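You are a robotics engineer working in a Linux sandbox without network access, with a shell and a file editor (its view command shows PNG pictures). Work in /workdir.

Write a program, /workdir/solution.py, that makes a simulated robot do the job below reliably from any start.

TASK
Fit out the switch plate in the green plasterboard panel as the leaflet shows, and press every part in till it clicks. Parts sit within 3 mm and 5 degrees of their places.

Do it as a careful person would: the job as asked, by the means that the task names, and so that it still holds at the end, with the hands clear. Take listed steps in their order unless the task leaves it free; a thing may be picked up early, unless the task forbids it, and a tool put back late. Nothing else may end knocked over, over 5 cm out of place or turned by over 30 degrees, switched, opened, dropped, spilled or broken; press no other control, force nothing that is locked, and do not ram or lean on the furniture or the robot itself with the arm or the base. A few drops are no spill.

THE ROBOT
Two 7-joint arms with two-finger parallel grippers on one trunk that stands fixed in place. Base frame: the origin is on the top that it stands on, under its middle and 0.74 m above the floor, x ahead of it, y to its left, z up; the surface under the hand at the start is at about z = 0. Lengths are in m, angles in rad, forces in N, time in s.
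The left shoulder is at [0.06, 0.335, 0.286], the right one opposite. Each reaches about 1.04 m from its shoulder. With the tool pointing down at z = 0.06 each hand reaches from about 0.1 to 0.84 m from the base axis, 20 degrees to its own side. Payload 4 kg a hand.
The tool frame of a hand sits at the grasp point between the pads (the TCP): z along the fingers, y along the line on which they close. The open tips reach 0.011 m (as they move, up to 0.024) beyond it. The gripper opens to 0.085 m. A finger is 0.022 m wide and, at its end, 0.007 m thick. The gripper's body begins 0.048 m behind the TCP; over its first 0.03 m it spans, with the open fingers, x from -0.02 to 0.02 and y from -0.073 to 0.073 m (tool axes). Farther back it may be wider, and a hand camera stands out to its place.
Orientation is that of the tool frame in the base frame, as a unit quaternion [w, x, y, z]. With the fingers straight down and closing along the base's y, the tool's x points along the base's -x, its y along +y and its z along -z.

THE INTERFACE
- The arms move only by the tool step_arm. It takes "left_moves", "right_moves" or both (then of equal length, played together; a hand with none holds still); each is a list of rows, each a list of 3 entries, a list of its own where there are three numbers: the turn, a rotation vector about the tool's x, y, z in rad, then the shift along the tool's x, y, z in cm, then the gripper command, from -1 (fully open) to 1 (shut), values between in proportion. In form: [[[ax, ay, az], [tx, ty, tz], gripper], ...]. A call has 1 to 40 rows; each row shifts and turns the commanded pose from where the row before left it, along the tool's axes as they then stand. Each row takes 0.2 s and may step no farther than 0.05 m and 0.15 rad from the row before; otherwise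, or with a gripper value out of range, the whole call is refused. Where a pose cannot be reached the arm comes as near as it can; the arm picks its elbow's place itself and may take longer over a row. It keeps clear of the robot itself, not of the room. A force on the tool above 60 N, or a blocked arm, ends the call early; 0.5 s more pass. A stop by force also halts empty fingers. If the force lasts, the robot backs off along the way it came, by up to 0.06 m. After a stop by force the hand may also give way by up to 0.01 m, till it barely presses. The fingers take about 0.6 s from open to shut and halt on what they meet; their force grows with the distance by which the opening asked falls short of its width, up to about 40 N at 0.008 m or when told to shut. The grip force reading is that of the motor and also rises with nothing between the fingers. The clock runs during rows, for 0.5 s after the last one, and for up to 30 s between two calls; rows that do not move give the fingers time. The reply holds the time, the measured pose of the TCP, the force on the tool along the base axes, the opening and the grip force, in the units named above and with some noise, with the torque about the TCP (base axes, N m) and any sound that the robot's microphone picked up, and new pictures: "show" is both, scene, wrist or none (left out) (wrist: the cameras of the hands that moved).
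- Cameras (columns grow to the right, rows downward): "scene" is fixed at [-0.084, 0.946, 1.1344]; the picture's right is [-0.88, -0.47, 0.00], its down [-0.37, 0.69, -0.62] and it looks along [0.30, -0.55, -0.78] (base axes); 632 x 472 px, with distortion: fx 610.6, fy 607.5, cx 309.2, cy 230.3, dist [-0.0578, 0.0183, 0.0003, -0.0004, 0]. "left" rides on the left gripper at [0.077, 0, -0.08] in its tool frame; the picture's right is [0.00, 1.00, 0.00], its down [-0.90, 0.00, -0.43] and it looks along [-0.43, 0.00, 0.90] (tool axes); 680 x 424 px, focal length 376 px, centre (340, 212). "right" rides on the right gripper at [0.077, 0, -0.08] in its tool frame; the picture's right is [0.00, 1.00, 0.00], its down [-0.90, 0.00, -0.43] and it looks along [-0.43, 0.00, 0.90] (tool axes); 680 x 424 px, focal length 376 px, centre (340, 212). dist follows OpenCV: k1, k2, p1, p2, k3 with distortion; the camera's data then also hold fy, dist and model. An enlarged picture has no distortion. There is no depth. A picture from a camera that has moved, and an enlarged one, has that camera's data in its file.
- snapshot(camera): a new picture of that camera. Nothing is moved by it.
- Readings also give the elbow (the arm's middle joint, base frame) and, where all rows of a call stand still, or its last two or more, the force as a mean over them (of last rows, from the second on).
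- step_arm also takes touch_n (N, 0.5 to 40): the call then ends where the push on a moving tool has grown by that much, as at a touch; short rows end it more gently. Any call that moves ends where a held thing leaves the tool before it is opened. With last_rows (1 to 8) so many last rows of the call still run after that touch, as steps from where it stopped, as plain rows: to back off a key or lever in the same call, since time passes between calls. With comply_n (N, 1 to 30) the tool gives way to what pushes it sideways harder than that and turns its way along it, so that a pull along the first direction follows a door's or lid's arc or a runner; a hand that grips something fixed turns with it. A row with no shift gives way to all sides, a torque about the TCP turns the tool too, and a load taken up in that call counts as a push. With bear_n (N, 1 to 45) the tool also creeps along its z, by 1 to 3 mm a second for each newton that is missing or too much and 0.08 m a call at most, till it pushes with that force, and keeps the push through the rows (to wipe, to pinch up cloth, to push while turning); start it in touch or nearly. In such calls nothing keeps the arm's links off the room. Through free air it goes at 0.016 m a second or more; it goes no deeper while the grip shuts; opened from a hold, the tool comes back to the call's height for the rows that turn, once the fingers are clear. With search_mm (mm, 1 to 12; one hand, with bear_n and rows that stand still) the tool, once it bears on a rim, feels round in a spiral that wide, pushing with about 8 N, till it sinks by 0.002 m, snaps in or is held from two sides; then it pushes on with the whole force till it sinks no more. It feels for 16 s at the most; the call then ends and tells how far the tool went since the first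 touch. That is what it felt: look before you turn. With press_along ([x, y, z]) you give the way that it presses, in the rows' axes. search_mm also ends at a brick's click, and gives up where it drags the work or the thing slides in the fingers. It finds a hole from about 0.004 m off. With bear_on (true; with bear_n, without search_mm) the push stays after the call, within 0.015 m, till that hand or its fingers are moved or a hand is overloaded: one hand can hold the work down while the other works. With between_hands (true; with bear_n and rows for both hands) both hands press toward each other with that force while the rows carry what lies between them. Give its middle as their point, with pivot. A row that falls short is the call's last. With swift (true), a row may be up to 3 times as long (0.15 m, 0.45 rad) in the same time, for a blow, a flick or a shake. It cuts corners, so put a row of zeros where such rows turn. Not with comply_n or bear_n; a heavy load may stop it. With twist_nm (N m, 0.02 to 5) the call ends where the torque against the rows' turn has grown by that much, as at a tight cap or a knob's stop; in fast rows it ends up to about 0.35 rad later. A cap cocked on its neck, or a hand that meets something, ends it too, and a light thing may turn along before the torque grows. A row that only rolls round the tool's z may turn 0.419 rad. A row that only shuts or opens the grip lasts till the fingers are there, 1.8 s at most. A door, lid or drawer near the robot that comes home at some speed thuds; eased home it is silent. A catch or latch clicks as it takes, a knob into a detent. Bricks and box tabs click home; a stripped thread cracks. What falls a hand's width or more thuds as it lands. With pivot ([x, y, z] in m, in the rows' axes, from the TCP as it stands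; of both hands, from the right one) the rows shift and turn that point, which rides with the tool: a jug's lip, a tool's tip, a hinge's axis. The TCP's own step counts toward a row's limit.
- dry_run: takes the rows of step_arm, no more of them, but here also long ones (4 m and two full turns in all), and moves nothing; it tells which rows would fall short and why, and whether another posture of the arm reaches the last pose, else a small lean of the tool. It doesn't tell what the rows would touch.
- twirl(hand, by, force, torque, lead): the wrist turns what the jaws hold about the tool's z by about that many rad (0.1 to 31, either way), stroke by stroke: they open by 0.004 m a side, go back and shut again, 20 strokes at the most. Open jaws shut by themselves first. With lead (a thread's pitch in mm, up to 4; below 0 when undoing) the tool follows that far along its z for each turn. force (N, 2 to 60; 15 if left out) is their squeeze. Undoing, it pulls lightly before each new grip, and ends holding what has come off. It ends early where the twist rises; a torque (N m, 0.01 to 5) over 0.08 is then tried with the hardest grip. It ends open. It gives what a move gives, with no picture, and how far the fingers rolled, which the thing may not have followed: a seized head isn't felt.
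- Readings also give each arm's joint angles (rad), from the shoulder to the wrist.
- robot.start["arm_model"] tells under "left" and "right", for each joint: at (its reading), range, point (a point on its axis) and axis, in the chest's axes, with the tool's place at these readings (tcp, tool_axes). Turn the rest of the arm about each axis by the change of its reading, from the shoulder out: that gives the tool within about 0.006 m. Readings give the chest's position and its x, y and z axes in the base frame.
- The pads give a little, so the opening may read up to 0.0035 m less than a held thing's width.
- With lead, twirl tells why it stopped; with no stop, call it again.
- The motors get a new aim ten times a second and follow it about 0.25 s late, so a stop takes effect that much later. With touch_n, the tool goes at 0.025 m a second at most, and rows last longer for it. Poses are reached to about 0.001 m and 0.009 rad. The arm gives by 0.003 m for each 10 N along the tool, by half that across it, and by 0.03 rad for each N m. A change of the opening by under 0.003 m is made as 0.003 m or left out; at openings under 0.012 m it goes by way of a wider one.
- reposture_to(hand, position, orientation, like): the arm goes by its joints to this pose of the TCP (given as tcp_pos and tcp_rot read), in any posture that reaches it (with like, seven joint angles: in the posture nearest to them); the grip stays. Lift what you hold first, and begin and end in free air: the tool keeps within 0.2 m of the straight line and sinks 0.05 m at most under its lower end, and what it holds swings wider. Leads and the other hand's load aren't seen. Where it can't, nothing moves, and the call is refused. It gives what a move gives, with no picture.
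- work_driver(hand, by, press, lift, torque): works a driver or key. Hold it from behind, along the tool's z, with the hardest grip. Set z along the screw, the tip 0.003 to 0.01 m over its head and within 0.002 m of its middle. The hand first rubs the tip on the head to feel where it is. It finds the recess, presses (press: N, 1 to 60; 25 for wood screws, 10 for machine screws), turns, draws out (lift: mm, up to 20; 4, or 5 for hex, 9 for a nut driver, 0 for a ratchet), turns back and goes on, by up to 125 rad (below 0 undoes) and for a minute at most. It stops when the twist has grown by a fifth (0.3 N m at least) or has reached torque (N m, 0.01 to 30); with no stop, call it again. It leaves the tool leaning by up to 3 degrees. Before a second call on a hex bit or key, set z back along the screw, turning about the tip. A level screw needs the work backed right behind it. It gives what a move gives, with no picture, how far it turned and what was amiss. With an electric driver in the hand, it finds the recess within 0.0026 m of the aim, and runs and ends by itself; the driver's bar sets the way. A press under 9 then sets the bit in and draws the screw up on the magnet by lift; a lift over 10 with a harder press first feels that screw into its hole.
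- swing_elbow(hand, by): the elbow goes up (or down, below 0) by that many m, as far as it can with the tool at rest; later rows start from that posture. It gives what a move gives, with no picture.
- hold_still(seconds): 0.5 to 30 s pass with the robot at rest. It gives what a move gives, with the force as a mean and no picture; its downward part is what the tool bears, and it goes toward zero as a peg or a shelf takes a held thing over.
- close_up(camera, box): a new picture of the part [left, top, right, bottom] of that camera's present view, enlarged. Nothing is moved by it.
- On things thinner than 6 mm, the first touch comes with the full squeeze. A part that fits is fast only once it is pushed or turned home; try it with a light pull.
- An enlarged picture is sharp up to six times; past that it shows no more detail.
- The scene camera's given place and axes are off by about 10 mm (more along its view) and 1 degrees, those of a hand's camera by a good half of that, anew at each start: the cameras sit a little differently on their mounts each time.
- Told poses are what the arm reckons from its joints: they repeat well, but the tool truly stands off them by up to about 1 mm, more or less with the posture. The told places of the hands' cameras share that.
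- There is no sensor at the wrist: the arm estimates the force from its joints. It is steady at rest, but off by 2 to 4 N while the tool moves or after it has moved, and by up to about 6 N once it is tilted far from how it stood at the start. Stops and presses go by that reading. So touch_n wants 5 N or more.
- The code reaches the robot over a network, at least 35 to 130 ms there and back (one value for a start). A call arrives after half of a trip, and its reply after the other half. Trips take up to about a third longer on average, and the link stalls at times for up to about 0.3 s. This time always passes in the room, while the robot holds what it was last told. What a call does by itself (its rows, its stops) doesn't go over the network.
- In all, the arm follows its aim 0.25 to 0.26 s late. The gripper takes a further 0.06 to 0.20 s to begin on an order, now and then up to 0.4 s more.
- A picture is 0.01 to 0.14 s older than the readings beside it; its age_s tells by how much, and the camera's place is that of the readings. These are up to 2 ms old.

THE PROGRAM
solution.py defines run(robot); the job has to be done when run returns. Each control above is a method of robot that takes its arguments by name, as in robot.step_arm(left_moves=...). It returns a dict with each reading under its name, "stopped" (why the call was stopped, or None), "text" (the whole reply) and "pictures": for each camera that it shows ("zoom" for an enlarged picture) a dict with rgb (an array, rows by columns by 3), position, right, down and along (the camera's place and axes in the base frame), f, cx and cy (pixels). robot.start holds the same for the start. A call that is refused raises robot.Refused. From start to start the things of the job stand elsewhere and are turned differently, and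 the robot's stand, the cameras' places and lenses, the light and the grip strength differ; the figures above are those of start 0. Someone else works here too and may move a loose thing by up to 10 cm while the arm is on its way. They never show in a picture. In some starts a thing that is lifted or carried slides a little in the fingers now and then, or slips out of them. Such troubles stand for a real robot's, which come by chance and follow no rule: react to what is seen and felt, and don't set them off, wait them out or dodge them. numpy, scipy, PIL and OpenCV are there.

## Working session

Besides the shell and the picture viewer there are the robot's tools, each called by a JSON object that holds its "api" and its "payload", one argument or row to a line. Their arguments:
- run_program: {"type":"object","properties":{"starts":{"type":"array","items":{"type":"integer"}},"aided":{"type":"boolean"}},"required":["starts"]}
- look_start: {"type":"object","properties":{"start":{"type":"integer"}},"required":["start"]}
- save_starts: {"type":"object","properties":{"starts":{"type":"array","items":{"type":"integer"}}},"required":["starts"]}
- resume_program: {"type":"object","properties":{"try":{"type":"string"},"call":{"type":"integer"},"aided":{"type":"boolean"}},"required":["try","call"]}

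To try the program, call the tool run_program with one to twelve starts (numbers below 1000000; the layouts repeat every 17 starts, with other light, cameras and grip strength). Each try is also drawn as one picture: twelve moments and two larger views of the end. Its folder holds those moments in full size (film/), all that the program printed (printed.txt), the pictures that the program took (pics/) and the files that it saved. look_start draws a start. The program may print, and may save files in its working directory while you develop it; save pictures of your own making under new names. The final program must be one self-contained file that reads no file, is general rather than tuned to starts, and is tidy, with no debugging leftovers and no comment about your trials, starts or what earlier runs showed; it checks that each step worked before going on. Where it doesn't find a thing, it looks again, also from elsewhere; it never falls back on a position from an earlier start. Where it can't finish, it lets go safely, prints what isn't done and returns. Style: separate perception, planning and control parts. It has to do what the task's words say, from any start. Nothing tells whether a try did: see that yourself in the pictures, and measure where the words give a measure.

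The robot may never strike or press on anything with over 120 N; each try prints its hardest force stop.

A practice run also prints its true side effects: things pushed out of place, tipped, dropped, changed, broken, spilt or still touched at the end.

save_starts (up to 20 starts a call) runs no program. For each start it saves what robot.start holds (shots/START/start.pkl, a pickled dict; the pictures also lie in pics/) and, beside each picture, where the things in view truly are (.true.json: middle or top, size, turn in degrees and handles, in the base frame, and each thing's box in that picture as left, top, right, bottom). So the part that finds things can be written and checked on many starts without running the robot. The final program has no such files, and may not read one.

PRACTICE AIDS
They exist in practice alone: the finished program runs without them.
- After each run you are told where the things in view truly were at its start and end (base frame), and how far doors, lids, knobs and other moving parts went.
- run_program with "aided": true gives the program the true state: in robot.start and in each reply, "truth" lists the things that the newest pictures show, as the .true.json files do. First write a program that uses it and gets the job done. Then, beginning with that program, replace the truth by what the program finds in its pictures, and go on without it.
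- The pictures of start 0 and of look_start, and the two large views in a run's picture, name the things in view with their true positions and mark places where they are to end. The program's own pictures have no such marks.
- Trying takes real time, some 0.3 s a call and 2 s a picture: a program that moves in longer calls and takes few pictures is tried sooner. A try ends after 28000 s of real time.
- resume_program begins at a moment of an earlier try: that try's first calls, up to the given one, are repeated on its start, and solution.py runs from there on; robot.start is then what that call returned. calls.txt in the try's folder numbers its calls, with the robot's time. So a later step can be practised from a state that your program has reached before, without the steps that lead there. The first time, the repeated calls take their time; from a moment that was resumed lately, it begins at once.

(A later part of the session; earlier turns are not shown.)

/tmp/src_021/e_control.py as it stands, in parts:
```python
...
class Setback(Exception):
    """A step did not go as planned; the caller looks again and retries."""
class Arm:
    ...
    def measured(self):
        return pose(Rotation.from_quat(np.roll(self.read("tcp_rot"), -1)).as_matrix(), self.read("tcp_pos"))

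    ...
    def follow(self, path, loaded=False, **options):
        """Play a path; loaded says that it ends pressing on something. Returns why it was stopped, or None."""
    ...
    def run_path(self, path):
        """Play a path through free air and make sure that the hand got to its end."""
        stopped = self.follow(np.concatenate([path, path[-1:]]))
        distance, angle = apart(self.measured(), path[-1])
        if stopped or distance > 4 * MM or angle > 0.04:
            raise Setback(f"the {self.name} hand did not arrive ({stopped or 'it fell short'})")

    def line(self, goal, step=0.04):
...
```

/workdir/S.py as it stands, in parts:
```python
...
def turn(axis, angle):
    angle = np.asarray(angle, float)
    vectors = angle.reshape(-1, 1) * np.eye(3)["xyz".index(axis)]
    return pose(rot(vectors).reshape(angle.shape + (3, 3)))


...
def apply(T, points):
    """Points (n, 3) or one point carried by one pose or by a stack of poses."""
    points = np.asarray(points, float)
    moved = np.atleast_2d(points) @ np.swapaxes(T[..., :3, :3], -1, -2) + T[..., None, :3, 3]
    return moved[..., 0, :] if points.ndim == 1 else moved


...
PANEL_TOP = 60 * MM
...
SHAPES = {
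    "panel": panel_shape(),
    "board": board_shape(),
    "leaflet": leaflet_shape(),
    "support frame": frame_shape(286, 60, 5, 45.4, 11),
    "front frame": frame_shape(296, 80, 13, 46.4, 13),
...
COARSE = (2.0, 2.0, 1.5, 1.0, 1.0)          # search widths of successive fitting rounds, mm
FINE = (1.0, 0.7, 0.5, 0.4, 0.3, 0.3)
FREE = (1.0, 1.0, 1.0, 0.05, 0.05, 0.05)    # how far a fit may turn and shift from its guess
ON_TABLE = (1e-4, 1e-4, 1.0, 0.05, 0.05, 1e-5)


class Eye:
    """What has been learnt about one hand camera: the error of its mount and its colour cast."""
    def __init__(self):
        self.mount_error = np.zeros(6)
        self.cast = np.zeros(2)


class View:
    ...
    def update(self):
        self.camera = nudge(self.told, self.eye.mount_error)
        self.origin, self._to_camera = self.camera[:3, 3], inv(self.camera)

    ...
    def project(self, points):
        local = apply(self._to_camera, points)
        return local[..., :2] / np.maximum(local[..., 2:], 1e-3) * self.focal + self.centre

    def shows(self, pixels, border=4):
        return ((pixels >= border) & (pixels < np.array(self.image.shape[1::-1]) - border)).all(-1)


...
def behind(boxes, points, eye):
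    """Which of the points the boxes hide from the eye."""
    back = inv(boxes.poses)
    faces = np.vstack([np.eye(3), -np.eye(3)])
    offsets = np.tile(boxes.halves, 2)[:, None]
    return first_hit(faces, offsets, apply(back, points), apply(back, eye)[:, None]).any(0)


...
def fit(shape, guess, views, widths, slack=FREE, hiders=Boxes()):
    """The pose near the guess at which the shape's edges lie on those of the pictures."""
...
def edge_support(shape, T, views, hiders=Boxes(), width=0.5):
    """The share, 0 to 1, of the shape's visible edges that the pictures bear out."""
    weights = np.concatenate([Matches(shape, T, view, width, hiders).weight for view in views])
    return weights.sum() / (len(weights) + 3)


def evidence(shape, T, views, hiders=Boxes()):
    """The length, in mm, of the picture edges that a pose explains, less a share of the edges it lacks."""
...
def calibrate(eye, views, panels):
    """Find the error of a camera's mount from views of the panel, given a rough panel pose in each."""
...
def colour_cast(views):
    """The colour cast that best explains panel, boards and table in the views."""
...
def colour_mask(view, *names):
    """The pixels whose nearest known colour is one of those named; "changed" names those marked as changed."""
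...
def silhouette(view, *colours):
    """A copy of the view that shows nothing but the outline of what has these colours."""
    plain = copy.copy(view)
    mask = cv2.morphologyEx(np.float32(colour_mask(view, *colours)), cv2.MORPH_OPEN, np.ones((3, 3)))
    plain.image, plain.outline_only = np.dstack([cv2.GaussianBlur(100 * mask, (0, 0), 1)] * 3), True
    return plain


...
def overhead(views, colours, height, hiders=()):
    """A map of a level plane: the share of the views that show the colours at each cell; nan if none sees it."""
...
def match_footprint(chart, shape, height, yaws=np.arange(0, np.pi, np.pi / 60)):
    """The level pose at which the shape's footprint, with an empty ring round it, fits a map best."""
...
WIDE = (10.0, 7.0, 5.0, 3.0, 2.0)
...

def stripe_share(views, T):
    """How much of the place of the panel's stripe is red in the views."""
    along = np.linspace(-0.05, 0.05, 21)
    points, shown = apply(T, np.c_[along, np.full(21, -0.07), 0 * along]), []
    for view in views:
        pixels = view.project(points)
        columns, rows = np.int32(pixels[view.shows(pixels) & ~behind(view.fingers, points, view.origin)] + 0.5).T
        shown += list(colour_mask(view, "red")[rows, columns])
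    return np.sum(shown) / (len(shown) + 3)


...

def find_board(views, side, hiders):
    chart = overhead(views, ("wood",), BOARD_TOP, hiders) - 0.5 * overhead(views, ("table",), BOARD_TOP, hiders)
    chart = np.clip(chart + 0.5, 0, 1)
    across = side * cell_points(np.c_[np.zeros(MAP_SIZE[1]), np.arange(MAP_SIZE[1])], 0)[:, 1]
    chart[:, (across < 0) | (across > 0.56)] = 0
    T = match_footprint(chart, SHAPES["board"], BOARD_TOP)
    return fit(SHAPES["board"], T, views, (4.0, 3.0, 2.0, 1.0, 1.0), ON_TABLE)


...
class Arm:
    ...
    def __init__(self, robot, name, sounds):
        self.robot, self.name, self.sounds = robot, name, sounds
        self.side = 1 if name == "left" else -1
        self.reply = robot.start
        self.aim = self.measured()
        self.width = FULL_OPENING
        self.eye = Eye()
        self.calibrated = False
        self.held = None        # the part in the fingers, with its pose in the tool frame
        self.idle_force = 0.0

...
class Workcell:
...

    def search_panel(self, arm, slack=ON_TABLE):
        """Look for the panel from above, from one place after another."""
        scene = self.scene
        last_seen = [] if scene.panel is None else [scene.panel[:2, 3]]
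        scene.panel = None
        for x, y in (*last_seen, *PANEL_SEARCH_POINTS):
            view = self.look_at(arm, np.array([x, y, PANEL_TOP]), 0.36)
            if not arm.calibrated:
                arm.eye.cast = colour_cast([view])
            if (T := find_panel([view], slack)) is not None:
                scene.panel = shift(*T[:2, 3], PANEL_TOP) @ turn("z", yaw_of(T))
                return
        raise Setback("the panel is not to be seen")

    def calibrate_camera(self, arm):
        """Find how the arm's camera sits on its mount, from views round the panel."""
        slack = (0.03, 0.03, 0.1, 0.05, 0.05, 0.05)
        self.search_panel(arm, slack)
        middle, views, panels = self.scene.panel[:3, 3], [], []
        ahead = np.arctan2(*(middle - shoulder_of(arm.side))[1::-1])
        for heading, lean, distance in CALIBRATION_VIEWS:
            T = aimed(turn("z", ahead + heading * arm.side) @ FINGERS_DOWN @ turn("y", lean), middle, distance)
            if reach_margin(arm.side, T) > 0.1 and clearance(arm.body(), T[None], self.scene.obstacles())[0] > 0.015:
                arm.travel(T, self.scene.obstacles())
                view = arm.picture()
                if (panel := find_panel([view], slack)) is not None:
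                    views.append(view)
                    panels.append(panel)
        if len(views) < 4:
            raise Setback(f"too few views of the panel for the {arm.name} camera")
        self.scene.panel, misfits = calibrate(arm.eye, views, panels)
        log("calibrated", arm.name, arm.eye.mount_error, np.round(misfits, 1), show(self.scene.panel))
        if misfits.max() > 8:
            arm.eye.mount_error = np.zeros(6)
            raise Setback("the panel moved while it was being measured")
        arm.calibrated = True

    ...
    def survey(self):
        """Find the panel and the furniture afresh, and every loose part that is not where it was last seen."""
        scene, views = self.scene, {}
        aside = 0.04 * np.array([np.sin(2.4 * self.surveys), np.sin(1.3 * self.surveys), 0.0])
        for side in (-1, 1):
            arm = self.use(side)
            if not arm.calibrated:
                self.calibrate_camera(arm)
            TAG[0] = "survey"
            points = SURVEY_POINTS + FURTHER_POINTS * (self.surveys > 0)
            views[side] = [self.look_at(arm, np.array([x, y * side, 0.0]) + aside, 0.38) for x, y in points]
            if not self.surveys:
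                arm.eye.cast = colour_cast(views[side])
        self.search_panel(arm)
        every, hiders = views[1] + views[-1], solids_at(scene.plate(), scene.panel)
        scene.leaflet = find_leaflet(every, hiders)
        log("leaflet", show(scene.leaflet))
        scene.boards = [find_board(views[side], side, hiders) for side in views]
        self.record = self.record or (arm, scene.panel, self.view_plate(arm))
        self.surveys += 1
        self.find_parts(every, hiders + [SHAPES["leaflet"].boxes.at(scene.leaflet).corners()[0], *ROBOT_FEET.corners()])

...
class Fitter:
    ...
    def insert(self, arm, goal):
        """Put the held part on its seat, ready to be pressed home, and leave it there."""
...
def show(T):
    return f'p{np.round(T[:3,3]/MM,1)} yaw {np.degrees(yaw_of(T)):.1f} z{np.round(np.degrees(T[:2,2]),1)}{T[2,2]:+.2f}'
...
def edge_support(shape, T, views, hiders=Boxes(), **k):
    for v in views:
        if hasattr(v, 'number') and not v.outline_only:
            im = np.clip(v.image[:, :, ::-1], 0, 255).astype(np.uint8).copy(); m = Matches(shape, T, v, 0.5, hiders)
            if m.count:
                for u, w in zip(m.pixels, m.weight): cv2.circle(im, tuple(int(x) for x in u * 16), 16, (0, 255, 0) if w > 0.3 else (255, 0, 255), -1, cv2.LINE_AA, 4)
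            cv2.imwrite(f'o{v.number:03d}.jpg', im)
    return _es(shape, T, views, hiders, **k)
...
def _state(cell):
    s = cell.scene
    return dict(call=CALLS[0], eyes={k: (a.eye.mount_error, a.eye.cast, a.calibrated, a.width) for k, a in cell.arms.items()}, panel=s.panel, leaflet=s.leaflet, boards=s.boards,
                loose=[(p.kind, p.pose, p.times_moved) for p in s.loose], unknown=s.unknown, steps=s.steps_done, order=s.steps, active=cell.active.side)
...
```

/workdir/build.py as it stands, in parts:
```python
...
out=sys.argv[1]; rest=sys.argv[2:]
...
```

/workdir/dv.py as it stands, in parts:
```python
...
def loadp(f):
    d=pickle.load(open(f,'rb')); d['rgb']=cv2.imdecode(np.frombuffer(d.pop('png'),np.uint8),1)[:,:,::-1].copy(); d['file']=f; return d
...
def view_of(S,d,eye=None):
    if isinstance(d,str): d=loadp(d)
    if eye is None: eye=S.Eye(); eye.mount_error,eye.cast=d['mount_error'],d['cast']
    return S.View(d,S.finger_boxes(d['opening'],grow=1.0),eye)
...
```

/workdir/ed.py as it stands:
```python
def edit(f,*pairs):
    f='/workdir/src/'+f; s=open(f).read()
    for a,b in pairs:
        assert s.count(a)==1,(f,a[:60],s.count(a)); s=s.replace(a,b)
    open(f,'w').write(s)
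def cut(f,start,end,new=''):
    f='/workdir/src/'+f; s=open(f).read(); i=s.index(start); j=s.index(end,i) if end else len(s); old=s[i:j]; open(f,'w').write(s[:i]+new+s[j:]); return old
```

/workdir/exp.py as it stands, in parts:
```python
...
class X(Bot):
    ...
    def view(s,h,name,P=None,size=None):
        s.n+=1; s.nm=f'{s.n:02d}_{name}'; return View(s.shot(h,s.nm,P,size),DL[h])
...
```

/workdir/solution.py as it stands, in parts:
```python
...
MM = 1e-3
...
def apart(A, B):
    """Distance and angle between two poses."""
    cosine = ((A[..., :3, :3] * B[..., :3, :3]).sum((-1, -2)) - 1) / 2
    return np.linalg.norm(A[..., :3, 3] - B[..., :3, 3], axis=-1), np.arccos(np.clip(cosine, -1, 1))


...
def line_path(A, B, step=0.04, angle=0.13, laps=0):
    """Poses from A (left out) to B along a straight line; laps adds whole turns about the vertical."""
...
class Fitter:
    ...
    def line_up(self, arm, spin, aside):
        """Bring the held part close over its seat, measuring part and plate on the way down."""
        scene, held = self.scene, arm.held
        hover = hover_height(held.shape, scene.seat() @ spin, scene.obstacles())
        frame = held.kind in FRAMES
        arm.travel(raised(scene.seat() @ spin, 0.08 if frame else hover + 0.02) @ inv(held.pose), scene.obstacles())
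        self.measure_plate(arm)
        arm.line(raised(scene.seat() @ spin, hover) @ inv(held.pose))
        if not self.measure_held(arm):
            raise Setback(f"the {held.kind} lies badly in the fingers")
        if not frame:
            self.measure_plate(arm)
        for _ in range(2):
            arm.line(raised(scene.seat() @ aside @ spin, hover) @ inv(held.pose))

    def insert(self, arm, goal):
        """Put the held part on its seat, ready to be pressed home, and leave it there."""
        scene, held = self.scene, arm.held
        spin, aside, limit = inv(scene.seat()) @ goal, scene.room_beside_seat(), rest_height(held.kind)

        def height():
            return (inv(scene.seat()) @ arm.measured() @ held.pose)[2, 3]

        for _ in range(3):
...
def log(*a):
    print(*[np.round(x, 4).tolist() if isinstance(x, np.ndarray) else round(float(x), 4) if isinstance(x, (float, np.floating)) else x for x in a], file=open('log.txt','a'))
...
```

```bash
cd /workdir; export OMP_NUM_THREADS=1 OPENBLAS_NUM_THREADS=1
cat > /tmp/e1.py <<'E'
import sys; sys.path.insert(0,'/workdir')
from ed import *
cut('c3_search.py','def stripe_share(views, T):','def find_board(','''def stripe_share(view, T):
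    """How much of the place of the panel's stripe is red in the view."""
    along = np.linspace(-0.05, 0.05, 21)
    points = apply(T, np.c_[along, np.full(21, -0.07), 0 * along])
    pixels = view.project(points)
    columns, rows = np.int32(pixels[view.shows(pixels) & ~behind(view.fingers, points, view.origin)] + 0.5).T
    return colour_mask(view, "red")[rows, columns].sum() / (len(rows) + 3)


def find_panel(view):
    """The pose of the panel's top, or None. A camera that is not yet calibrated may see it too high, too low or aslant."""
    shape, found = SHAPES["panel"], []
    slack, rises = (ON_TABLE, [0.0]) if view.eye.calibrated else (NEAR_TABLE, [-0.02, 0.0, 0.02, 0.04])
    for height in PANEL_TOP + np.array(rises):
        T = match_footprint(overhead([view], ("green",), height), shape, height)
        T = fit(shape, T, [silhouette(view, "green")], WIDE, slack)
        T = max((T, T @ turn("z", np.pi)), key=lambda guess: stripe_share(view, guess))
        T = fit(shape, T, [view], COARSE + FINE[:3], slack)
        if stripe_share(view, T) > 0.4 and edge_support(shape, T, [view], width=1.0) > 0.55:
            found.append(T)
    return max(found, key=lambda T: evidence(shape, T, [view]), default=None)


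''')
edit('c1_edges.py',('ON_TABLE = (1e-4, 1e-4, 1.0, 0.05, 0.05, 1e-5)\n','ON_TABLE = (1e-4, 1e-4, 1.0, 0.05, 0.05, 1e-5)\nNEAR_TABLE = (0.03, 0.03, 0.1, 0.05, 0.05, 0.05)\n'),
 ('        self.cast = np.zeros(2)\n','        self.cast = np.zeros(2)\n        self.calibrated = False\n'))
edit('e_control.py',('        self.calibrated = False\n',''))
edit('f_looking.py',('def search_panel(self, arm, slack=ON_TABLE):','def search_panel(self, arm):'),
 ('''            if not arm.calibrated:
                arm.eye.cast = colour_cast([view])
            if (T := find_panel([view], slack)) is not None:''','''            if not arm.eye.calibrated:
                arm.eye.cast = colour_cast([view])
            if (T := find_panel(view)) is not None:'''),
 ('''        slack = (0.03, 0.03, 0.1, 0.05, 0.05, 0.05)
        self.search_panel(arm, slack)''','''        self.search_panel(arm)'''),
 ('find_panel([view], slack)) is not None:\n                    views','find_panel(view)) is not None:\n                    views'),
 ('        arm.calibrated = True','        arm.eye.calibrated = True'),
 ('            if not arm.calibrated:\n                self.calibrate','            if not arm.eye.calibrated:\n                self.calibrate'))
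edit('dev.py',('a.calibrated','a.eye.calibrated'),('arm.calibrated','arm.eye.calibrated'))
E
cat ed.py; python3 /tmp/e1.py; grep -n "calibrated" src/*.py | cut -c1-140; python3 build.py S.py dev
cat > /tmp/m12.py <<'E'
import sys,time; sys.path.insert(0,'/workdir')
import S; from S import *; from dv import *
rng=np.random.default_rng(int(sys.argv[1])); bad=0; tot=0
for run in sorted(glob.glob('runs/021_start*'))[int(sys.argv[1])::2]:
    for hand in ('right','left'):
        ds=[]
        for n in range(1,22):
            d=loadp(f'{run}/p{n:03d}.pkl')
            if d['hand']==hand and not np.any(d['mount_error']): ds.append(d)
        ds=ds[:7]
        res=[]
        for trial in range(2):
            err=rng.normal(size=6)*[0.012,0.012,0.012,0.007,0.007,0.014]*(trial>0)
            eye=Eye(); eye.mount_error=err; out=[]; vs=[];ps=[]
            t=time.time()
            for k,d in enumerate(ds):
                v=view_of(S,d,eye); v.told=v.camera.copy(); 
                e2=Eye(); v.eye=e2; v.update()
                if k==0: cast=colour_cast([v])
                e2.cast=cast
                T=find_panel(v); out.append(None if T is None else round(T[2,3]*1000))
                tot+=1; bad+=T is None
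                if T is not None and k: vs.append(v); ps.append(T)
            e=Eye()
            for v in vs: v.eye=e
            if len(vs)>=4:
                P,mis=calibrate(e,vs,ps); res=f'{np.round((e.mount_error+err)*1000,1)} {np.round(mis.max(),1)} {show(P)[:30]}'
            print(run[-3:],hand,np.round(err*1000),out,res,round(time.time()-t,1),flush=True)
print(bad,tot)
E
python3 /tmp/m12.py 0 > /tmp/o0.txt 2>&1 & python3 /tmp/m12.py 1 > /tmp/o1.txt 2>&1; wait; cat /tmp/o0.txt /tmp/o1.txt
```

```text
def edit(f,*pairs):
    f='/workdir/src/'+f; s=open(f).read()
    for a,b in pairs:
        assert s.count(a)==1,(f,a[:60],s.count(a)); s=s.replace(a,b)
    open(f,'w').write(s)
def cut(f,start,end,new=''):
    f='/workdir/src/'+f; s=open(f).read(); i=s.index(start); j=s.index(end,i) if end else len(s); old=s[i:j]; open(f,'w').write(s[:i]+new+s[j:]); return old
src/c1_edges.py:21:        self.calibrated = False
src/c3_search.py:25:    """The pose of the panel's top, or None. A camera that is not yet calibrated may see it too high, too low or aslant.
src/c3_search.py:27:    slack, rises = (ON_TABLE, [0.0]) if view.eye.calibrated else (NEAR_TABLE, [-0.02, 0.0, 0.02, 0.04])
src/dev.py:42:    return dict(call=CALLS[0], eyes={k: (a.eye.mount_error, a.eye.cast, a.eye.calibrated, a.width) for k, a in cell.arms.items
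src/dev.py:51:        for j, arm in cell.arms.items(): arm.eye.mount_error, arm.eye.cast, arm.eye.calibrated, arm.width = st['eyes'][j]
src/f_looking.py:61:            if not arm.eye.calibrated:
src/f_looking.py:84:        log("calibrated", arm.name, arm.eye.mount_error, np.round(misfits, 1), show(self.scene.panel))
src/f_looking.py:88:        arm.eye.calibrated = True
src/f_looking.py:99:            if not arm.eye.calibrated:
101 right [ 0. -0.  0.  0. -0.  0.] [56, 56, 56, 57, 57, 57] [-2.2 -7.7  3.4  0.1  0.5 -3.3] 1.2 p[246.3 -20.1  60. ] yaw -3.7  14.6
101 right [16. 11. -8. -9. -4.  1.] [54, 56, 53, 56, 53, 53] [-2.1 -6.9  0.5 -0.2  0.5 -3.3] 1.3 p[246.3 -20.1  60. ] yaw -3.6  14.5
101 left [-0. -0. -0. -0. -0. -0.] [59, 59, 60, 59, 60, 60] [ 6.2  1.3 -5.3  2.7  0.2 -0.8] 1.0 p[245.  -20.9  60. ] yaw -3.4  13.7
101 left [ 5. 13. -2. 10. -5.  5.] [54, 54, 53, 55, 53, 53] [ 6.3  1.6 -6.3  2.7  0.1 -1. ] 1.0 p[245.  -20.9  60. ] yaw -3.3  13.9
112 right [ 0.  0. -0. -0. -0.  0.] [67, 68, 67, 68, 67, 68, 67] [-0.2  0.7  0.6  0.6  1.   7.7] 0.9 p[281.5   5.4  60. ] yaw 88.1  17.0
112 right [-12.  -3.  -2.   4.   2.   5.] [62, 63, 64, 63, 64, 63, 64] [-0.3  0.7  0.4  0.6  0.9  7.7] 0.9 p[281.5   5.4  60. ] yaw 88.1  17.3
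112 left [-0. -0.  0.  0. -0.  0.] [61, 61, 64, 61, 63, 64] [ 2.5  1.3  1.9  2.3 -8.2  0.9] 1.2 p[281.5   5.2  60. ] yaw 87.9  15.2
112 left [16.  9.  3. -2. 10. 27.] [33, 33, 40, 34, 40, 40] [ 2.6  1.3  2.2  2.5 -8.5  1.2] 1.2 p[281.5   5.2  60. ] yaw 87.8  14.6
114 right [ 0.  0.  0. -0. -0.  0.] [61, 60, 61, 60, 61, 61, 61] [-12.4   2.3  -7.4   3.8  -5.1   0.4] 1.2 p[292.9  56.9  60. ] yaw -153. 16.9
114 right [-15.   5.   5.   5.  -8.  -9.] [69, 70, 68, 70, 68, 70, 68] [-12.5   2.3  -6.5   3.8  -5.3   0.5] 1.3 p[292.9  56.9  60. ] yaw -153. 16.9
114 left [-0. -0.  0. -0.  0. -0.] [68, 68, 68, 68, 68, 68, 67] [-4.3  5.9  9.4  0.5 -2.3  7.9] 2.6 p[293.2  57.4  60. ] yaw -153. 16.7
114 left [ 19.  16.   8. -15.   0.  10.] [59, 59, 58, 59, 57, 58, 57] [-4.2  6.1 10.1  0.5 -2.4  8.2] 2.6 p[293.2  57.4  60. ] yaw -153. 17.5
116 right [ 0. -0.  0. -0. -0.  0.] [53, 53, 54, 53, 54, 53, 55] [ 5.8 -2.3  3.6 -5.8  0.5 -6.6] 4.8 p[345.3  50.   60. ] yaw -152. 16.9
116 right [  1.  24.   2.  -4.  -3. -15.] [70, 69, 68, 69, 68, 69, 68] [ 5.8 -2.1  3.4 -6.1  0.5 -6.6] 4.7 p[345.3  50.   60. ] yaw -152. 16.6
116 left [-0.  0.  0.  0. -0.  0.] [60, 60, 62, 60, 62, 60, 62] [-4.   0.1 -1.3  0.1 -7.3  0. ] 0.7 p[345.2  50.1  60. ] yaw -152. 17.0
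116 left [-3. 19. -5. -5.  2. 14.] [45, 46, 49, 46, 49, 46, 50] [-4.   0.7 -3.4  0.2 -7.2  0.1] 0.7 p[345.2  50.1  60. ] yaw -152. 17.7
122 right [ 0. -0. -0. -0.  0.  0.] [65, 64, 64, 64, 64, 64, 64] [-2.   3.7  3.5 -3.1 -1.2  4.2] 0.6 p[384.6 -54.3  60. ] yaw -92.6 17.7
122 right [ -2. -13.  10.  -9.  -5.   9.] [55, 55, 55, 56, 54, 56, 55] [-2.   3.2  6.2 -2.9 -1.3  4.2] 0.6 p[384.6 -54.3  60. ] yaw -92.8 17.2
122 left [-0.  0. -0.  0. -0.  0.] [54, 54, 54, 54, 54, 53, 54] [-0.7 -8.5  5.  -0.4  0.1 -6.5] 0.9 p[384.5 -54.2  60. ] yaw -92.7 17.0
122 left [ 8. -9. 17.  5.  6. 16.] [37, 37, 40, 38, 40, 37, 40] [-0.6 -9.3  9.3 -0.5  0.1 -6.4] 0.8 p[384.5 -54.2  60. ] yaw -92.9 17.0
129 right [ 0.  0.  0. -0. -0. -0.] [71, 72, 70, 72, 70, 72, 70] [  3.9 -10.2   3.8   0.8   3.   11.7] 1.6 p[280.9   5.5  60. ] yaw 87.7  18.5
129 right [-17.   3.  -7.  -7.  -7.   4.] [66, 68, 66, 69, 65, 68, 65] [ 3.8 -9.9  2.4  0.7  2.9 11.9] 1.6 p[281.    5.5  60. ] yaw 87.7  17.2
129 left [ 0.  0. -0.  0.  0.  0.] [63, 63, 63, 63, 62, 62] [-4.9 -6.8  1.5  1.9 -1.2  2.8] 0.8 p[280.8   5.8  60. ] yaw 87.8  14.6
129 left [-28.  15.   4.   3.   3.   5.] [58, 58, 61, 58, 61, 61] [-5.2 -6.8  1.6  1.9 -1.2  2.6] 0.8 p[280.8   5.8  60. ] yaw 87.8  14.7
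0 160
111 right [ 0.  0.  0. -0.  0.  0.] [64, 61, 64, 62, 64, 62] [-0.  -1.8  1.5  3.7  5.7  3.9] 1.3 p[396.9  80.   60. ] yaw 7.9 z 14.8
111 right [-6.  7.  4.  2.  0.  8.] [57, 55, 56, 55, 56, 55] [-0.1 -1.9  2.3  3.8  5.7  3.9] 1.3 p[396.9  80.   60. ] yaw 7.8 z 15.1
111 left [-0. -0. -0.  0.  0. -0.] [49, 49, 48, 48, 49, 49, 48] [ -2.7   3.9  -1.1   4.5   1.9 -11.4] 1.7 p[397.1  80.6  60. ] yaw 7.4 z 16.6
111 left [-9. -3.  0. -2.  9. 14.] [36, 35, 39, 34, 39, 35, 39] [ -2.8   3.8  -0.9   4.4   2.1 -11.5] 1.7 p[397.1  80.6  60. ] yaw 7.4 z 16.8
113 right [-0. -0. -0. -0.  0.  0.] [61, 60, 58, 60, 58, 60, 59] [-4.4  7.4  7.4 -2.5  3.3  0. ] 0.5 p[293.4   0.3  60. ] yaw -7.2  18.7
113 right [ 25. -13.  -5.  14.   5.   9.] [53, 51, 49, 51, 49, 51, 49] [-4.2  7.4  7.  -2.6  3.1  0.3] 0.5 p[293.4   0.3  60. ] yaw -7.2  17.4
113 left [-0. -0.  0.  0. -0. -0.] [53, 53, 54, 53, 54, 53, 54] [  4.9   2.2 -17.5  -0.9  -1.3  -7.2] 1.4 p[293.5   0.2  60. ] yaw -7.7  17.3
113 left [ -1. -11.  -1.   1.   0.  -7.] [60, 60, 61, 61, 61, 60, 61] [  4.8   2.  -17.2  -0.8  -1.3  -7.2] 1.4 p[293.5   0.2  60. ] yaw -7.7  16.4
115 right [ 0.  0.  0. -0.  0. -0.] [66, 66, 66, 66, 66, 66] [-4.  -2.8  1.9 -0.3 -1.7  6.3] 1.2 p[345.7 105.5  60. ] yaw -0.4  14.0
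115 right [ 11. -13.  11.  -0.  -9.  -4.] [71, 66, 71, 66, 71, 66] [-4.  -3.6  5.2  0.1 -1.6  6.2] 1.2 p[345.7 105.5  60. ] yaw -0.6  14.5
115 left [ 0.  0. -0. -0.  0. -0.] [82, 81, 82, None, 80, 79, 81] [-2.6 -6.  -2.6  0.9 -3.  21.5] 1.4 p[346.8 106.6  60. ] yaw 0.1 z 17.6
115 left [  3.   9. -20.   2.   9.  -4.] [86, 85, 86, None, 83, 90, 84] [-0.8 -6.   7.5  3.5 -2.6 21.7] 8.0 p[345.6 104.6  60. ] yaw -0.5  17.0
120 right [-0.  0.  0.  0. -0. -0.] [66, 66, 66, 66, 66, 66, 66] [-0.4 -5.1 -2.  -1.3 -1.5  5.9] 1.0 p[296.1  18.9  60. ] yaw 13.6  16.8
120 right [ -1.  -5.   9.   1. -11. -17.] [83, 83, 78, 83, 78, 83, 78] [-0.5 -5.6  0.3 -1.  -1.5  5.9] 1.0 p[296.1  18.9  60. ] yaw 13.5  16.5
120 left [ 0.  0. -0. -0.  0.  0.] [56, 56, 54, 56, 54, 56, 54] [-7.6  8.4 -2.5 -4.3  3.4 -4.2] 1.2 p[295.7  18.   60. ] yaw 13.6  17.0
120 left [ 11.   3.  -1.  -2.   7. -32.] [88, 88, 85, 88, 86, 87, 85] [-7.5  8.5 -3.1 -4.4  3.7 -4.1] 1.2 p[295.7  18.   60. ] yaw 13.7  17.2
127 right [-0.  0. -0.  0. -0.  0.] [65, 65, 64, 65, 64, 66, 64] [-9.  -2.2 -9.5  1.4  0.   5.1] 1.6 p[309.1  35.   60. ] yaw 7.5 z 17.7
127 right [ -2.   8.  15.   3.  -6. -21.] [87, 86, 82, 86, 82, 87, 82] [-9.  -2.5 -7.   1.4 -0.   5.1] 1.5 p[309.1  35.   60. ] yaw 7.4 z 17.9
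127 left [ 0. -0. -0.  0. -0.  0.] [46, 46, 46, 46, 46, 46, 46] [ -3.4  -6.6  -4.3  -4.9   0.8 -14.1] 1.6 p[309.3  34.5  60. ] yaw 7.9 z 17.3
127 left [ 0.  0. -9.  3. -7.  9.] [37, 36, 35, 37, 35, 37, 35] [ -3.4  -6.2  -6.4  -5.    0.7 -14.1] 1.6 p[309.3  34.5  60. ] yaw 8.0 z 17.5
130 right [ 0. -0. -0.  0.  0. -0.] [59, 59, 61, 59, 61, 59, 61] [ 5.3 -5.9  2.3 -5.1 -3.1 -0.8] 0.8 p[294.2   0.9  60. ] yaw -7.5  16.6
130 right [-15.   7. -10.  -4.  -2.   7.] [51, 52, 54, 52, 54, 52, 55] [ 5.2 -5.2 -0.4 -5.2 -3.  -0.8] 0.8 p[294.2   0.9  60. ] yaw -7.4  17.4
130 left [-0.  0. -0. -0. -0. -0.] [61, 61, 60, 61, 60, 61, 60] [-7.1 10.3  5.1  2.7  1.9  1.1] 0.6 p[294.3   0.8  60. ] yaw -7.3  17.2
130 left [  0. -13. -13.  10.  -0.  -1.] [62, 62, 60, 62, 61, 62, 61] [-7.1 10.5  3.1  2.6  1.8  1.2] 0.6 p[294.3   0.8  60. ] yaw -7.1  17.7
2 164
```

```bash
cd /workdir; grep -n -B4 -A3 "fell short" runs/021_start*/log.txt | cut -c1-230; cat src/d1_kinematics.py
```

```text
runs/021_start111/log.txt-1-==== STEP 0 support frame 0.0
runs/021_start111/log.txt-2-calibrated right [-0.0, -0.0018, 0.0015, 0.0037, 0.0057, 0.0039] [1.3, 0.9, 0.3, 0.8, 1.0] p[396.9  80.   60. ] yaw 7.9 z[0. 0.]+1.00
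runs/021_start111/log.txt:3:SETBACK the left hand did not arrive (it fell short) 52.5 p[362.3  97.9 317.3] yaw -30.3 z[ 21.6 -12.9]-0.90
runs/021_start111/log.txt-4-calibrated left [-0.0027, 0.0039, -0.0011, 0.0045, 0.0019, -0.0114] [0.8, 1.4, 1.7, 0.6, 1.3, 0.9] p[397.1  80.6  60. ] yaw 7.4 z[0. 0.]+1.00
runs/021_start111/log.txt-5-leaflet p[590.  50.   0.] yaw 0.0 z[0. 0.]+1.00
runs/021_start111/log.txt-6-frame front frame 0.5843 p[ 419.2 -332.7   21.8] yaw 0.1 z[ 0.3 -0.3]+1.00
--
runs/021_start112/log.txt-1-==== STEP 0 support frame 0.0
runs/021_start112/log.txt-2-calibrated right [-0.0002, 0.0007, 0.0006, 0.0006, 0.001, 0.0077] [0.6, 0.8, 0.6, 0.5, 0.5, 0.9] p[281.5   5.4  60. ] yaw 88.1 z[0. 0.]+1.00
runs/021_start112/log.txt:3:SETBACK the left hand did not arrive (it fell short) 62.8 p[259.3  36.2 312.6] yaw -60.3 z[ 12.3 -21.6]-0.90
runs/021_start112/log.txt-4-calibrated left [0.0025, 0.0013, 0.0019, 0.0023, -0.0082, 0.0009] [0.5, 0.6, 1.2, 0.7, 0.8] p[281.5   5.2  60. ] yaw 87.9 z[0. 0.]+1.00
runs/021_start112/log.txt-5-leaflet p[590.   0.   0.] yaw 0.0 z[0. 0.]+1.00
runs/021_start112/log.txt-6-frame front frame 0.592 p[ 365.7 -442.1   21. ] yaw 149.6 z[-0.3 -4.5]+1.00
--
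runs/021_start114/log.txt-57-hover 78 0.87 [0.2, 0.3, -0.1] lean 29 w 0.0446 0.005
runs/021_start114/log.txt-58-held 79 0.839 turn [0.2, 1.2, -0.2] shift [-0.85, 0.2, 0.93]
runs/021_start114/log.txt-59-held 80 0.8218 turn [0.1, 0.2, -0.1] shift [0.34, -0.08, -0.42]
runs/021_start114/log.txt-60-  set down [0.2, -0.1, -0.7]
runs/021_start114/log.txt:61:SETBACK the left hand did not arrive (it fell short) 503.9 p[298.1 581.2 266.3] yaw 45.8 z[-0.2 -0.3]-1.00
runs/021_start114/log.txt-62-==== STEP 2 switch 509.5
runs/021_start114/log.txt-63-measured switch 82 210 p[489.6 -45.3  25. ] yaw 45.4 z[-0.6  0.2]+1.00 0.5
runs/021_start114/log.txt-64-plan right seat 1.3197 p[336.   78.4  60.3] yaw 26.4 z[0. 0.]+1.00
--
runs/021_start120/log.txt-185-  press right from 1.2 to 0.0 load 33 ['snap']
runs/021_start120/log.txt-186-    call 753 step_arm 1192.4 stopped in row 6 (right hand): the held thing left the tool; the comma 
runs/021_start120/log.txt-187-CHECK dimmer 180 0.6387 p[ 0.4  0.  -0.8] yaw 0.2 z[-2.3 -1.5]+1.00
runs/021_start120/log.txt-188-==== STEP 7 rocker 1201.2
runs/021_start120/log.txt:189:SETBACK the left hand did not arrive (it fell short) 1214.2 p[ 241.6 -308.5  125. ] yaw -74.8 z[0.3 0.5]-1.00
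runs/021_start120/log.txt-190-==== STEP 7 rocker 1220.4
runs/021_start120/log.txt-191-measured rocker 183 135 p[ 235.9 -293.2    9.7] yaw -135.7 z[ 0.4 -0.5]+1.00 1.4
runs/021_start120/log.txt-192-plan left seat 1.9558 p[272.2  12.1  67. ] yaw 13.6 z[0. 0.]+1.00


# ======================================================================================
# Planning: reach, room and paths
# ======================================================================================

UPPER_ARM, FOREARM, WRIST_TO_TCP = 0.4208, 0.3145, 0.3095
ELBOW_RANGE, BEND_RANGE, ROLL_LIMIT = (0.3, 2.53), (0.15, 2.04), 3.05


def shoulder_of(side):
    return np.array([0.06, 0.335 * side, 0.286])


def angle_about(axis, a, b):
    return np.arctan2(dot(np.cross(a, b), axis), dot(a, b))


def posture(side, T):
    """The seven joint angles that hold the tool at T with the elbow up; side is 1 (left) or -1."""
    tool = T[..., :3, 2]
    reach = T[..., :3, 3] - WRIST_TO_TCP * tool - shoulder_of(side)
    span = np.clip(np.linalg.norm(reach, axis=-1, keepdims=True), 0.11, UPPER_ARM + FOREARM - 1e-4)
    ahead = unit(reach)
    along = (UPPER_ARM ** 2 - FOREARM ** 2 + span ** 2) / (2 * span)
    elbow = along * ahead + np.sqrt(UPPER_ARM ** 2 - along ** 2) * unit(UP - ahead[..., 2:] * ahead)
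    upper, fore = unit(elbow), unit(span * ahead - elbow)
    hinge, wrist_hinge = unit(np.cross(upper, fore)), unit(np.cross(fore, tool))
    azimuth = np.arctan2(reach[..., 1], reach[..., 0])
    return np.stack([
        -side * azimuth, np.arctan2(dot(upper, np.cross(hinge, UP)), upper[..., 2]), 0 * azimuth,
        np.arccos(np.clip(dot(upper, fore), -1, 1)), side * angle_about(fore, hinge, wrist_hinge),
        np.arccos(np.clip(dot(fore, tool), -1, 1)), side * angle_about(tool, wrist_hinge, -T[..., :3, 1])], -1)


def tool_at(side, joints):
    """The tool poses for postures with the elbow up."""
    swing, pitch, _, elbow, twist, bend, roll = joints.T
    T = shift(*shoulder_of(side)) @ turn("z", -side * swing) @ turn("y", pitch) @ shift(z=UPPER_ARM)
    T = T @ turn("y", elbow) @ shift(z=FOREARM) @ turn("z", side * twist) @ turn("y", bend)
    return T @ shift(z=WRIST_TO_TCP) @ turn("z", side * roll + np.pi)


def posture_margin(joints):
    """How far, roughly in rad, a posture keeps from the joint limits and from a stretched wrist."""
    swing, _, _, elbow, twist, bend, roll = np.moveaxis(joints, -1, 0)
    return np.min([2.0 - np.abs(swing), 2.5 * (ELBOW_RANGE[1] - elbow), elbow - ELBOW_RANGE[0], 2.3 - np.abs(twist),
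                   bend - BEND_RANGE[0], BEND_RANGE[1] - bend, ROLL_LIMIT - np.abs(roll)], axis=0)


def reach_margin(side, T):
    return posture_margin(posture(side, T))


def swing_and_heading(T):
    """The tool's lean from straight down, as a level rotation vector, and its heading."""
    axis = np.cross(-UP, T[:3, 2])
    swing = unit(axis) * np.arctan2(np.linalg.norm(axis), -T[2, 2])
    return swing, yaw_of(pose(rot(-swing)) @ T)


def line_path(A, B, step=0.04, angle=0.13, laps=0):
    """Poses from A (left out) to B along a straight line; laps adds whole turns about the vertical."""
    (swing_a, heading_a), (swing_b, heading_b) = swing_and_heading(A), swing_and_heading(B)
    turned = wrap(heading_b - heading_a) + 2 * np.pi * laps
    count = max(1, int(np.ceil(max(np.linalg.norm(B[:3, 3] - A[:3, 3]) / step,
                                   np.hypot(turned, 1.4 * np.linalg.norm(swing_b - swing_a)) / angle))))
    s = np.arange(1, count + 1) / count
    path = pose(rot(swing_a + s[:, None] * (swing_b - swing_a))) @ turn("z", heading_a + s * turned) @ FINGERS_DOWN
    path[:, :3, 3] = A[:3, 3] + s[:, None] * (B[:3, 3] - A[:3, 3])
    return path


def round_shoulder(side, path, least=0.262):
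    """The path, pushed outward wherever the wrist would come too near the shoulder."""
    path = path.copy()
    reach = path[:, :3, 3] - WRIST_TO_TCP * path[:, :3, 2] - shoulder_of(side)
    wanted = np.sqrt(np.maximum(least ** 2 - reach[:, 2] ** 2, 0.2 ** 2))
    push = np.maximum(wanted - np.linalg.norm(reach[:, :2], axis=1), 0)
    push[-1] = 0
    path[:, :2, 3] += unit(reach[:, :2]) * push[:, None]
    return path


def refined(start, path):
    """The path with poses put in between, so that every step fits into one row."""
    return np.concatenate([line_path(A, B, 0.045, 0.14) for A, B in zip([start, *path[:-1]], path)])


def path_margin(side, path, roll):
    """The least reach margin along a path that begins with the last joint at roll."""
    joints = posture(side, path)
    joints[:, 6] = np.unwrap(np.r_[roll, joints[:, 6]])[1:]
    return posture_margin(joints).min()


def straight_ways(side, A, B, roll):
    """The straight paths from A to B, one for each way that the wrist can turn."""
    return (round_shoulder(side, line_path(A, B, laps=laps)) for laps in (0, -1, 1))


def curved_ways(side, A, B, roll):
    """Paths from A to B by the joints: directly, and by way of places farther from the shoulder."""
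    for outward in (0.0, 0.08, 0.16):
        far_a, far_b = (shift(*outward * unit(T[:2, 3] - shoulder_of(side)[:2])) @ T for T in (A, B))
        first, last = posture(side, np.array([far_a, far_b]))
        first[6] = roll + wrap(first[6] - roll)
        joints = np.linspace(first, last, 2 + int(np.abs(last - first).sum() / 0.15))
        yield np.concatenate([line_path(A, far_a), tool_at(side, joints[1:]), line_path(far_b, B)])


def plan_path(side, start, roll, goal, body, obstacles, gap=0.015):
    """A path up, across and down, as low as the obstacles let it be; None if there is none."""
    ends = np.array([start, goal])
    least_margin = min(0.08, reach_margin(side, ends).min() - 0.03)
    least_gap = min(gap, clearance(body, ends, obstacles).min() - 1.5 * MM)
    options = itertools.product((straight_ways, curved_ways), np.arange(ends[:, 2, 3].min(), 0.40, 0.02))
    for ways, height in sorted(options, key=lambda option: option[1] + 0.05 * (option[0] is curved_ways)):
        A, B = (raised(T, max(height - T[2, 3], 0)) for T in ends)
        for across in ways(side, A, B, roll):
            path = np.concatenate([line_path(start, A), across, line_path(B, goal)])
            if (path_margin(side, path, roll) >= least_margin
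                    and clearance(body, across, obstacles).min() >= (gap if ways is straight_ways else max(least_gap, gap / 2))
                    and clearance(body, path, obstacles).min() >= least_gap):
                moves = np.add(*apart(path, np.concatenate([[start], path[:-1]]))) > 1e-5
                moves[-1] = True
                return refined(start, path[moves])
    return None


def aimed(T, point, distance):
    """The tool poses, shifted so that the camera looks at the point from that distance."""
    cameras = T @ CAMERA_MOUNT
    return pose(p=point - distance * cameras[..., :3, 2] - cameras[..., :3, 3]) @ T


def plan_views(arm, point, distance, obstacles, seen_from=(), slant=0.0):
    """Tool poses whose camera sees the point, slanted from above, and not as in seen_from; the best first."""
    heading, lean, roll = grid(np.arange(24) * np.pi / 12, np.arange(-0.3, 0.95, 0.15), (-0.5, -0.25, 0, 0.25, 0.5))
    poses = aimed(turn("z", heading) @ FINGERS_DOWN @ turn("y", lean) @ turn("x", roll), point, distance)
    sight = (poses @ CAMERA_MOUNT)[:, :3, 2]
    joints, current = posture(arm.side, poses), posture(arm.side, arm.aim)
    margin = posture_margin(joints)
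    cost = (3 * np.abs(np.arccos(-sight[:, 2]) - slant) + 0.3 * np.abs(joints - current)[:, 3:].sum(1)
            + 0.5 * np.abs(roll) + 3 * np.maximum(0.4 - margin, 0))
    for earlier in seen_from:
        cost += 8 * np.maximum(0.65 - np.arccos(np.clip(sight @ unit(point - earlier), -1, 1)), 0)
    order = np.argsort(cost)
    order = order[margin[order] > 0.12][:300]
    return poses[order[clearance(arm.body(), poses[order], obstacles) > 0.025]]
```

```bash
cd /workdir; export OMP_NUM_THREADS=1 OPENBLAS_NUM_THREADS=1
cat > /tmp/e2.py <<'E'
import sys; sys.path.insert(0,'/workdir')
from ed import *
edit('e_control.py',('''        stopped = self.follow(np.concatenate([path, path[-1:]]))
        distance, angle = apart(self.measured(), path[-1])
        if stopped or distance > 4 * MM or angle > 0.04:
            raise Setback(f"the {self.name} hand did not arrive ({stopped or 'it fell short'})")
''','''        for _ in range(2):
            stopped = self.follow(np.concatenate([path, path[-1:]]))
            distance, angle = apart(self.measured(), path[-1])
            if not stopped and distance < 4 * MM and angle < 0.04:
                return
            log("  short", self.name, stopped, distance, angle, self.reply["text"][:300])
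            if stopped or distance > 0.02 or angle > 0.2:
                break
            path = line_path(self.aim, path[-1])
        raise Setback(f"the {self.name} hand did not arrive ({stopped or 'it fell short'})")
'''))
E
python3 /tmp/e2.py; cat build.py; python3 build.py solution.py dev; python3 lint.py solution.py | grep -v "unused local" | head; rm -rf /tmp/src_022; cp -r src /tmp/src_022
```

```text
import sys,glob,os
# build.py OUT [dev] [extra files...]
out=sys.argv[1]; rest=sys.argv[2:]
parts=sorted(f for f in glob.glob('/workdir/src/*.py') if not f.endswith('dev.py'))
text=''.join(open(f).read() for f in parts)
if 'dev' in rest:
    text+=open('/workdir/src/dev.py').read(); rest.remove('dev')
for f in rest: text+='\n'+open(f).read()
open(out,'w').write(text)
unused globals ['os']
unused methods/attrs []
unknown attrs ['STEP', 'DIRECTIONS', 'HALF', 'PLAY']
long lines 15
```

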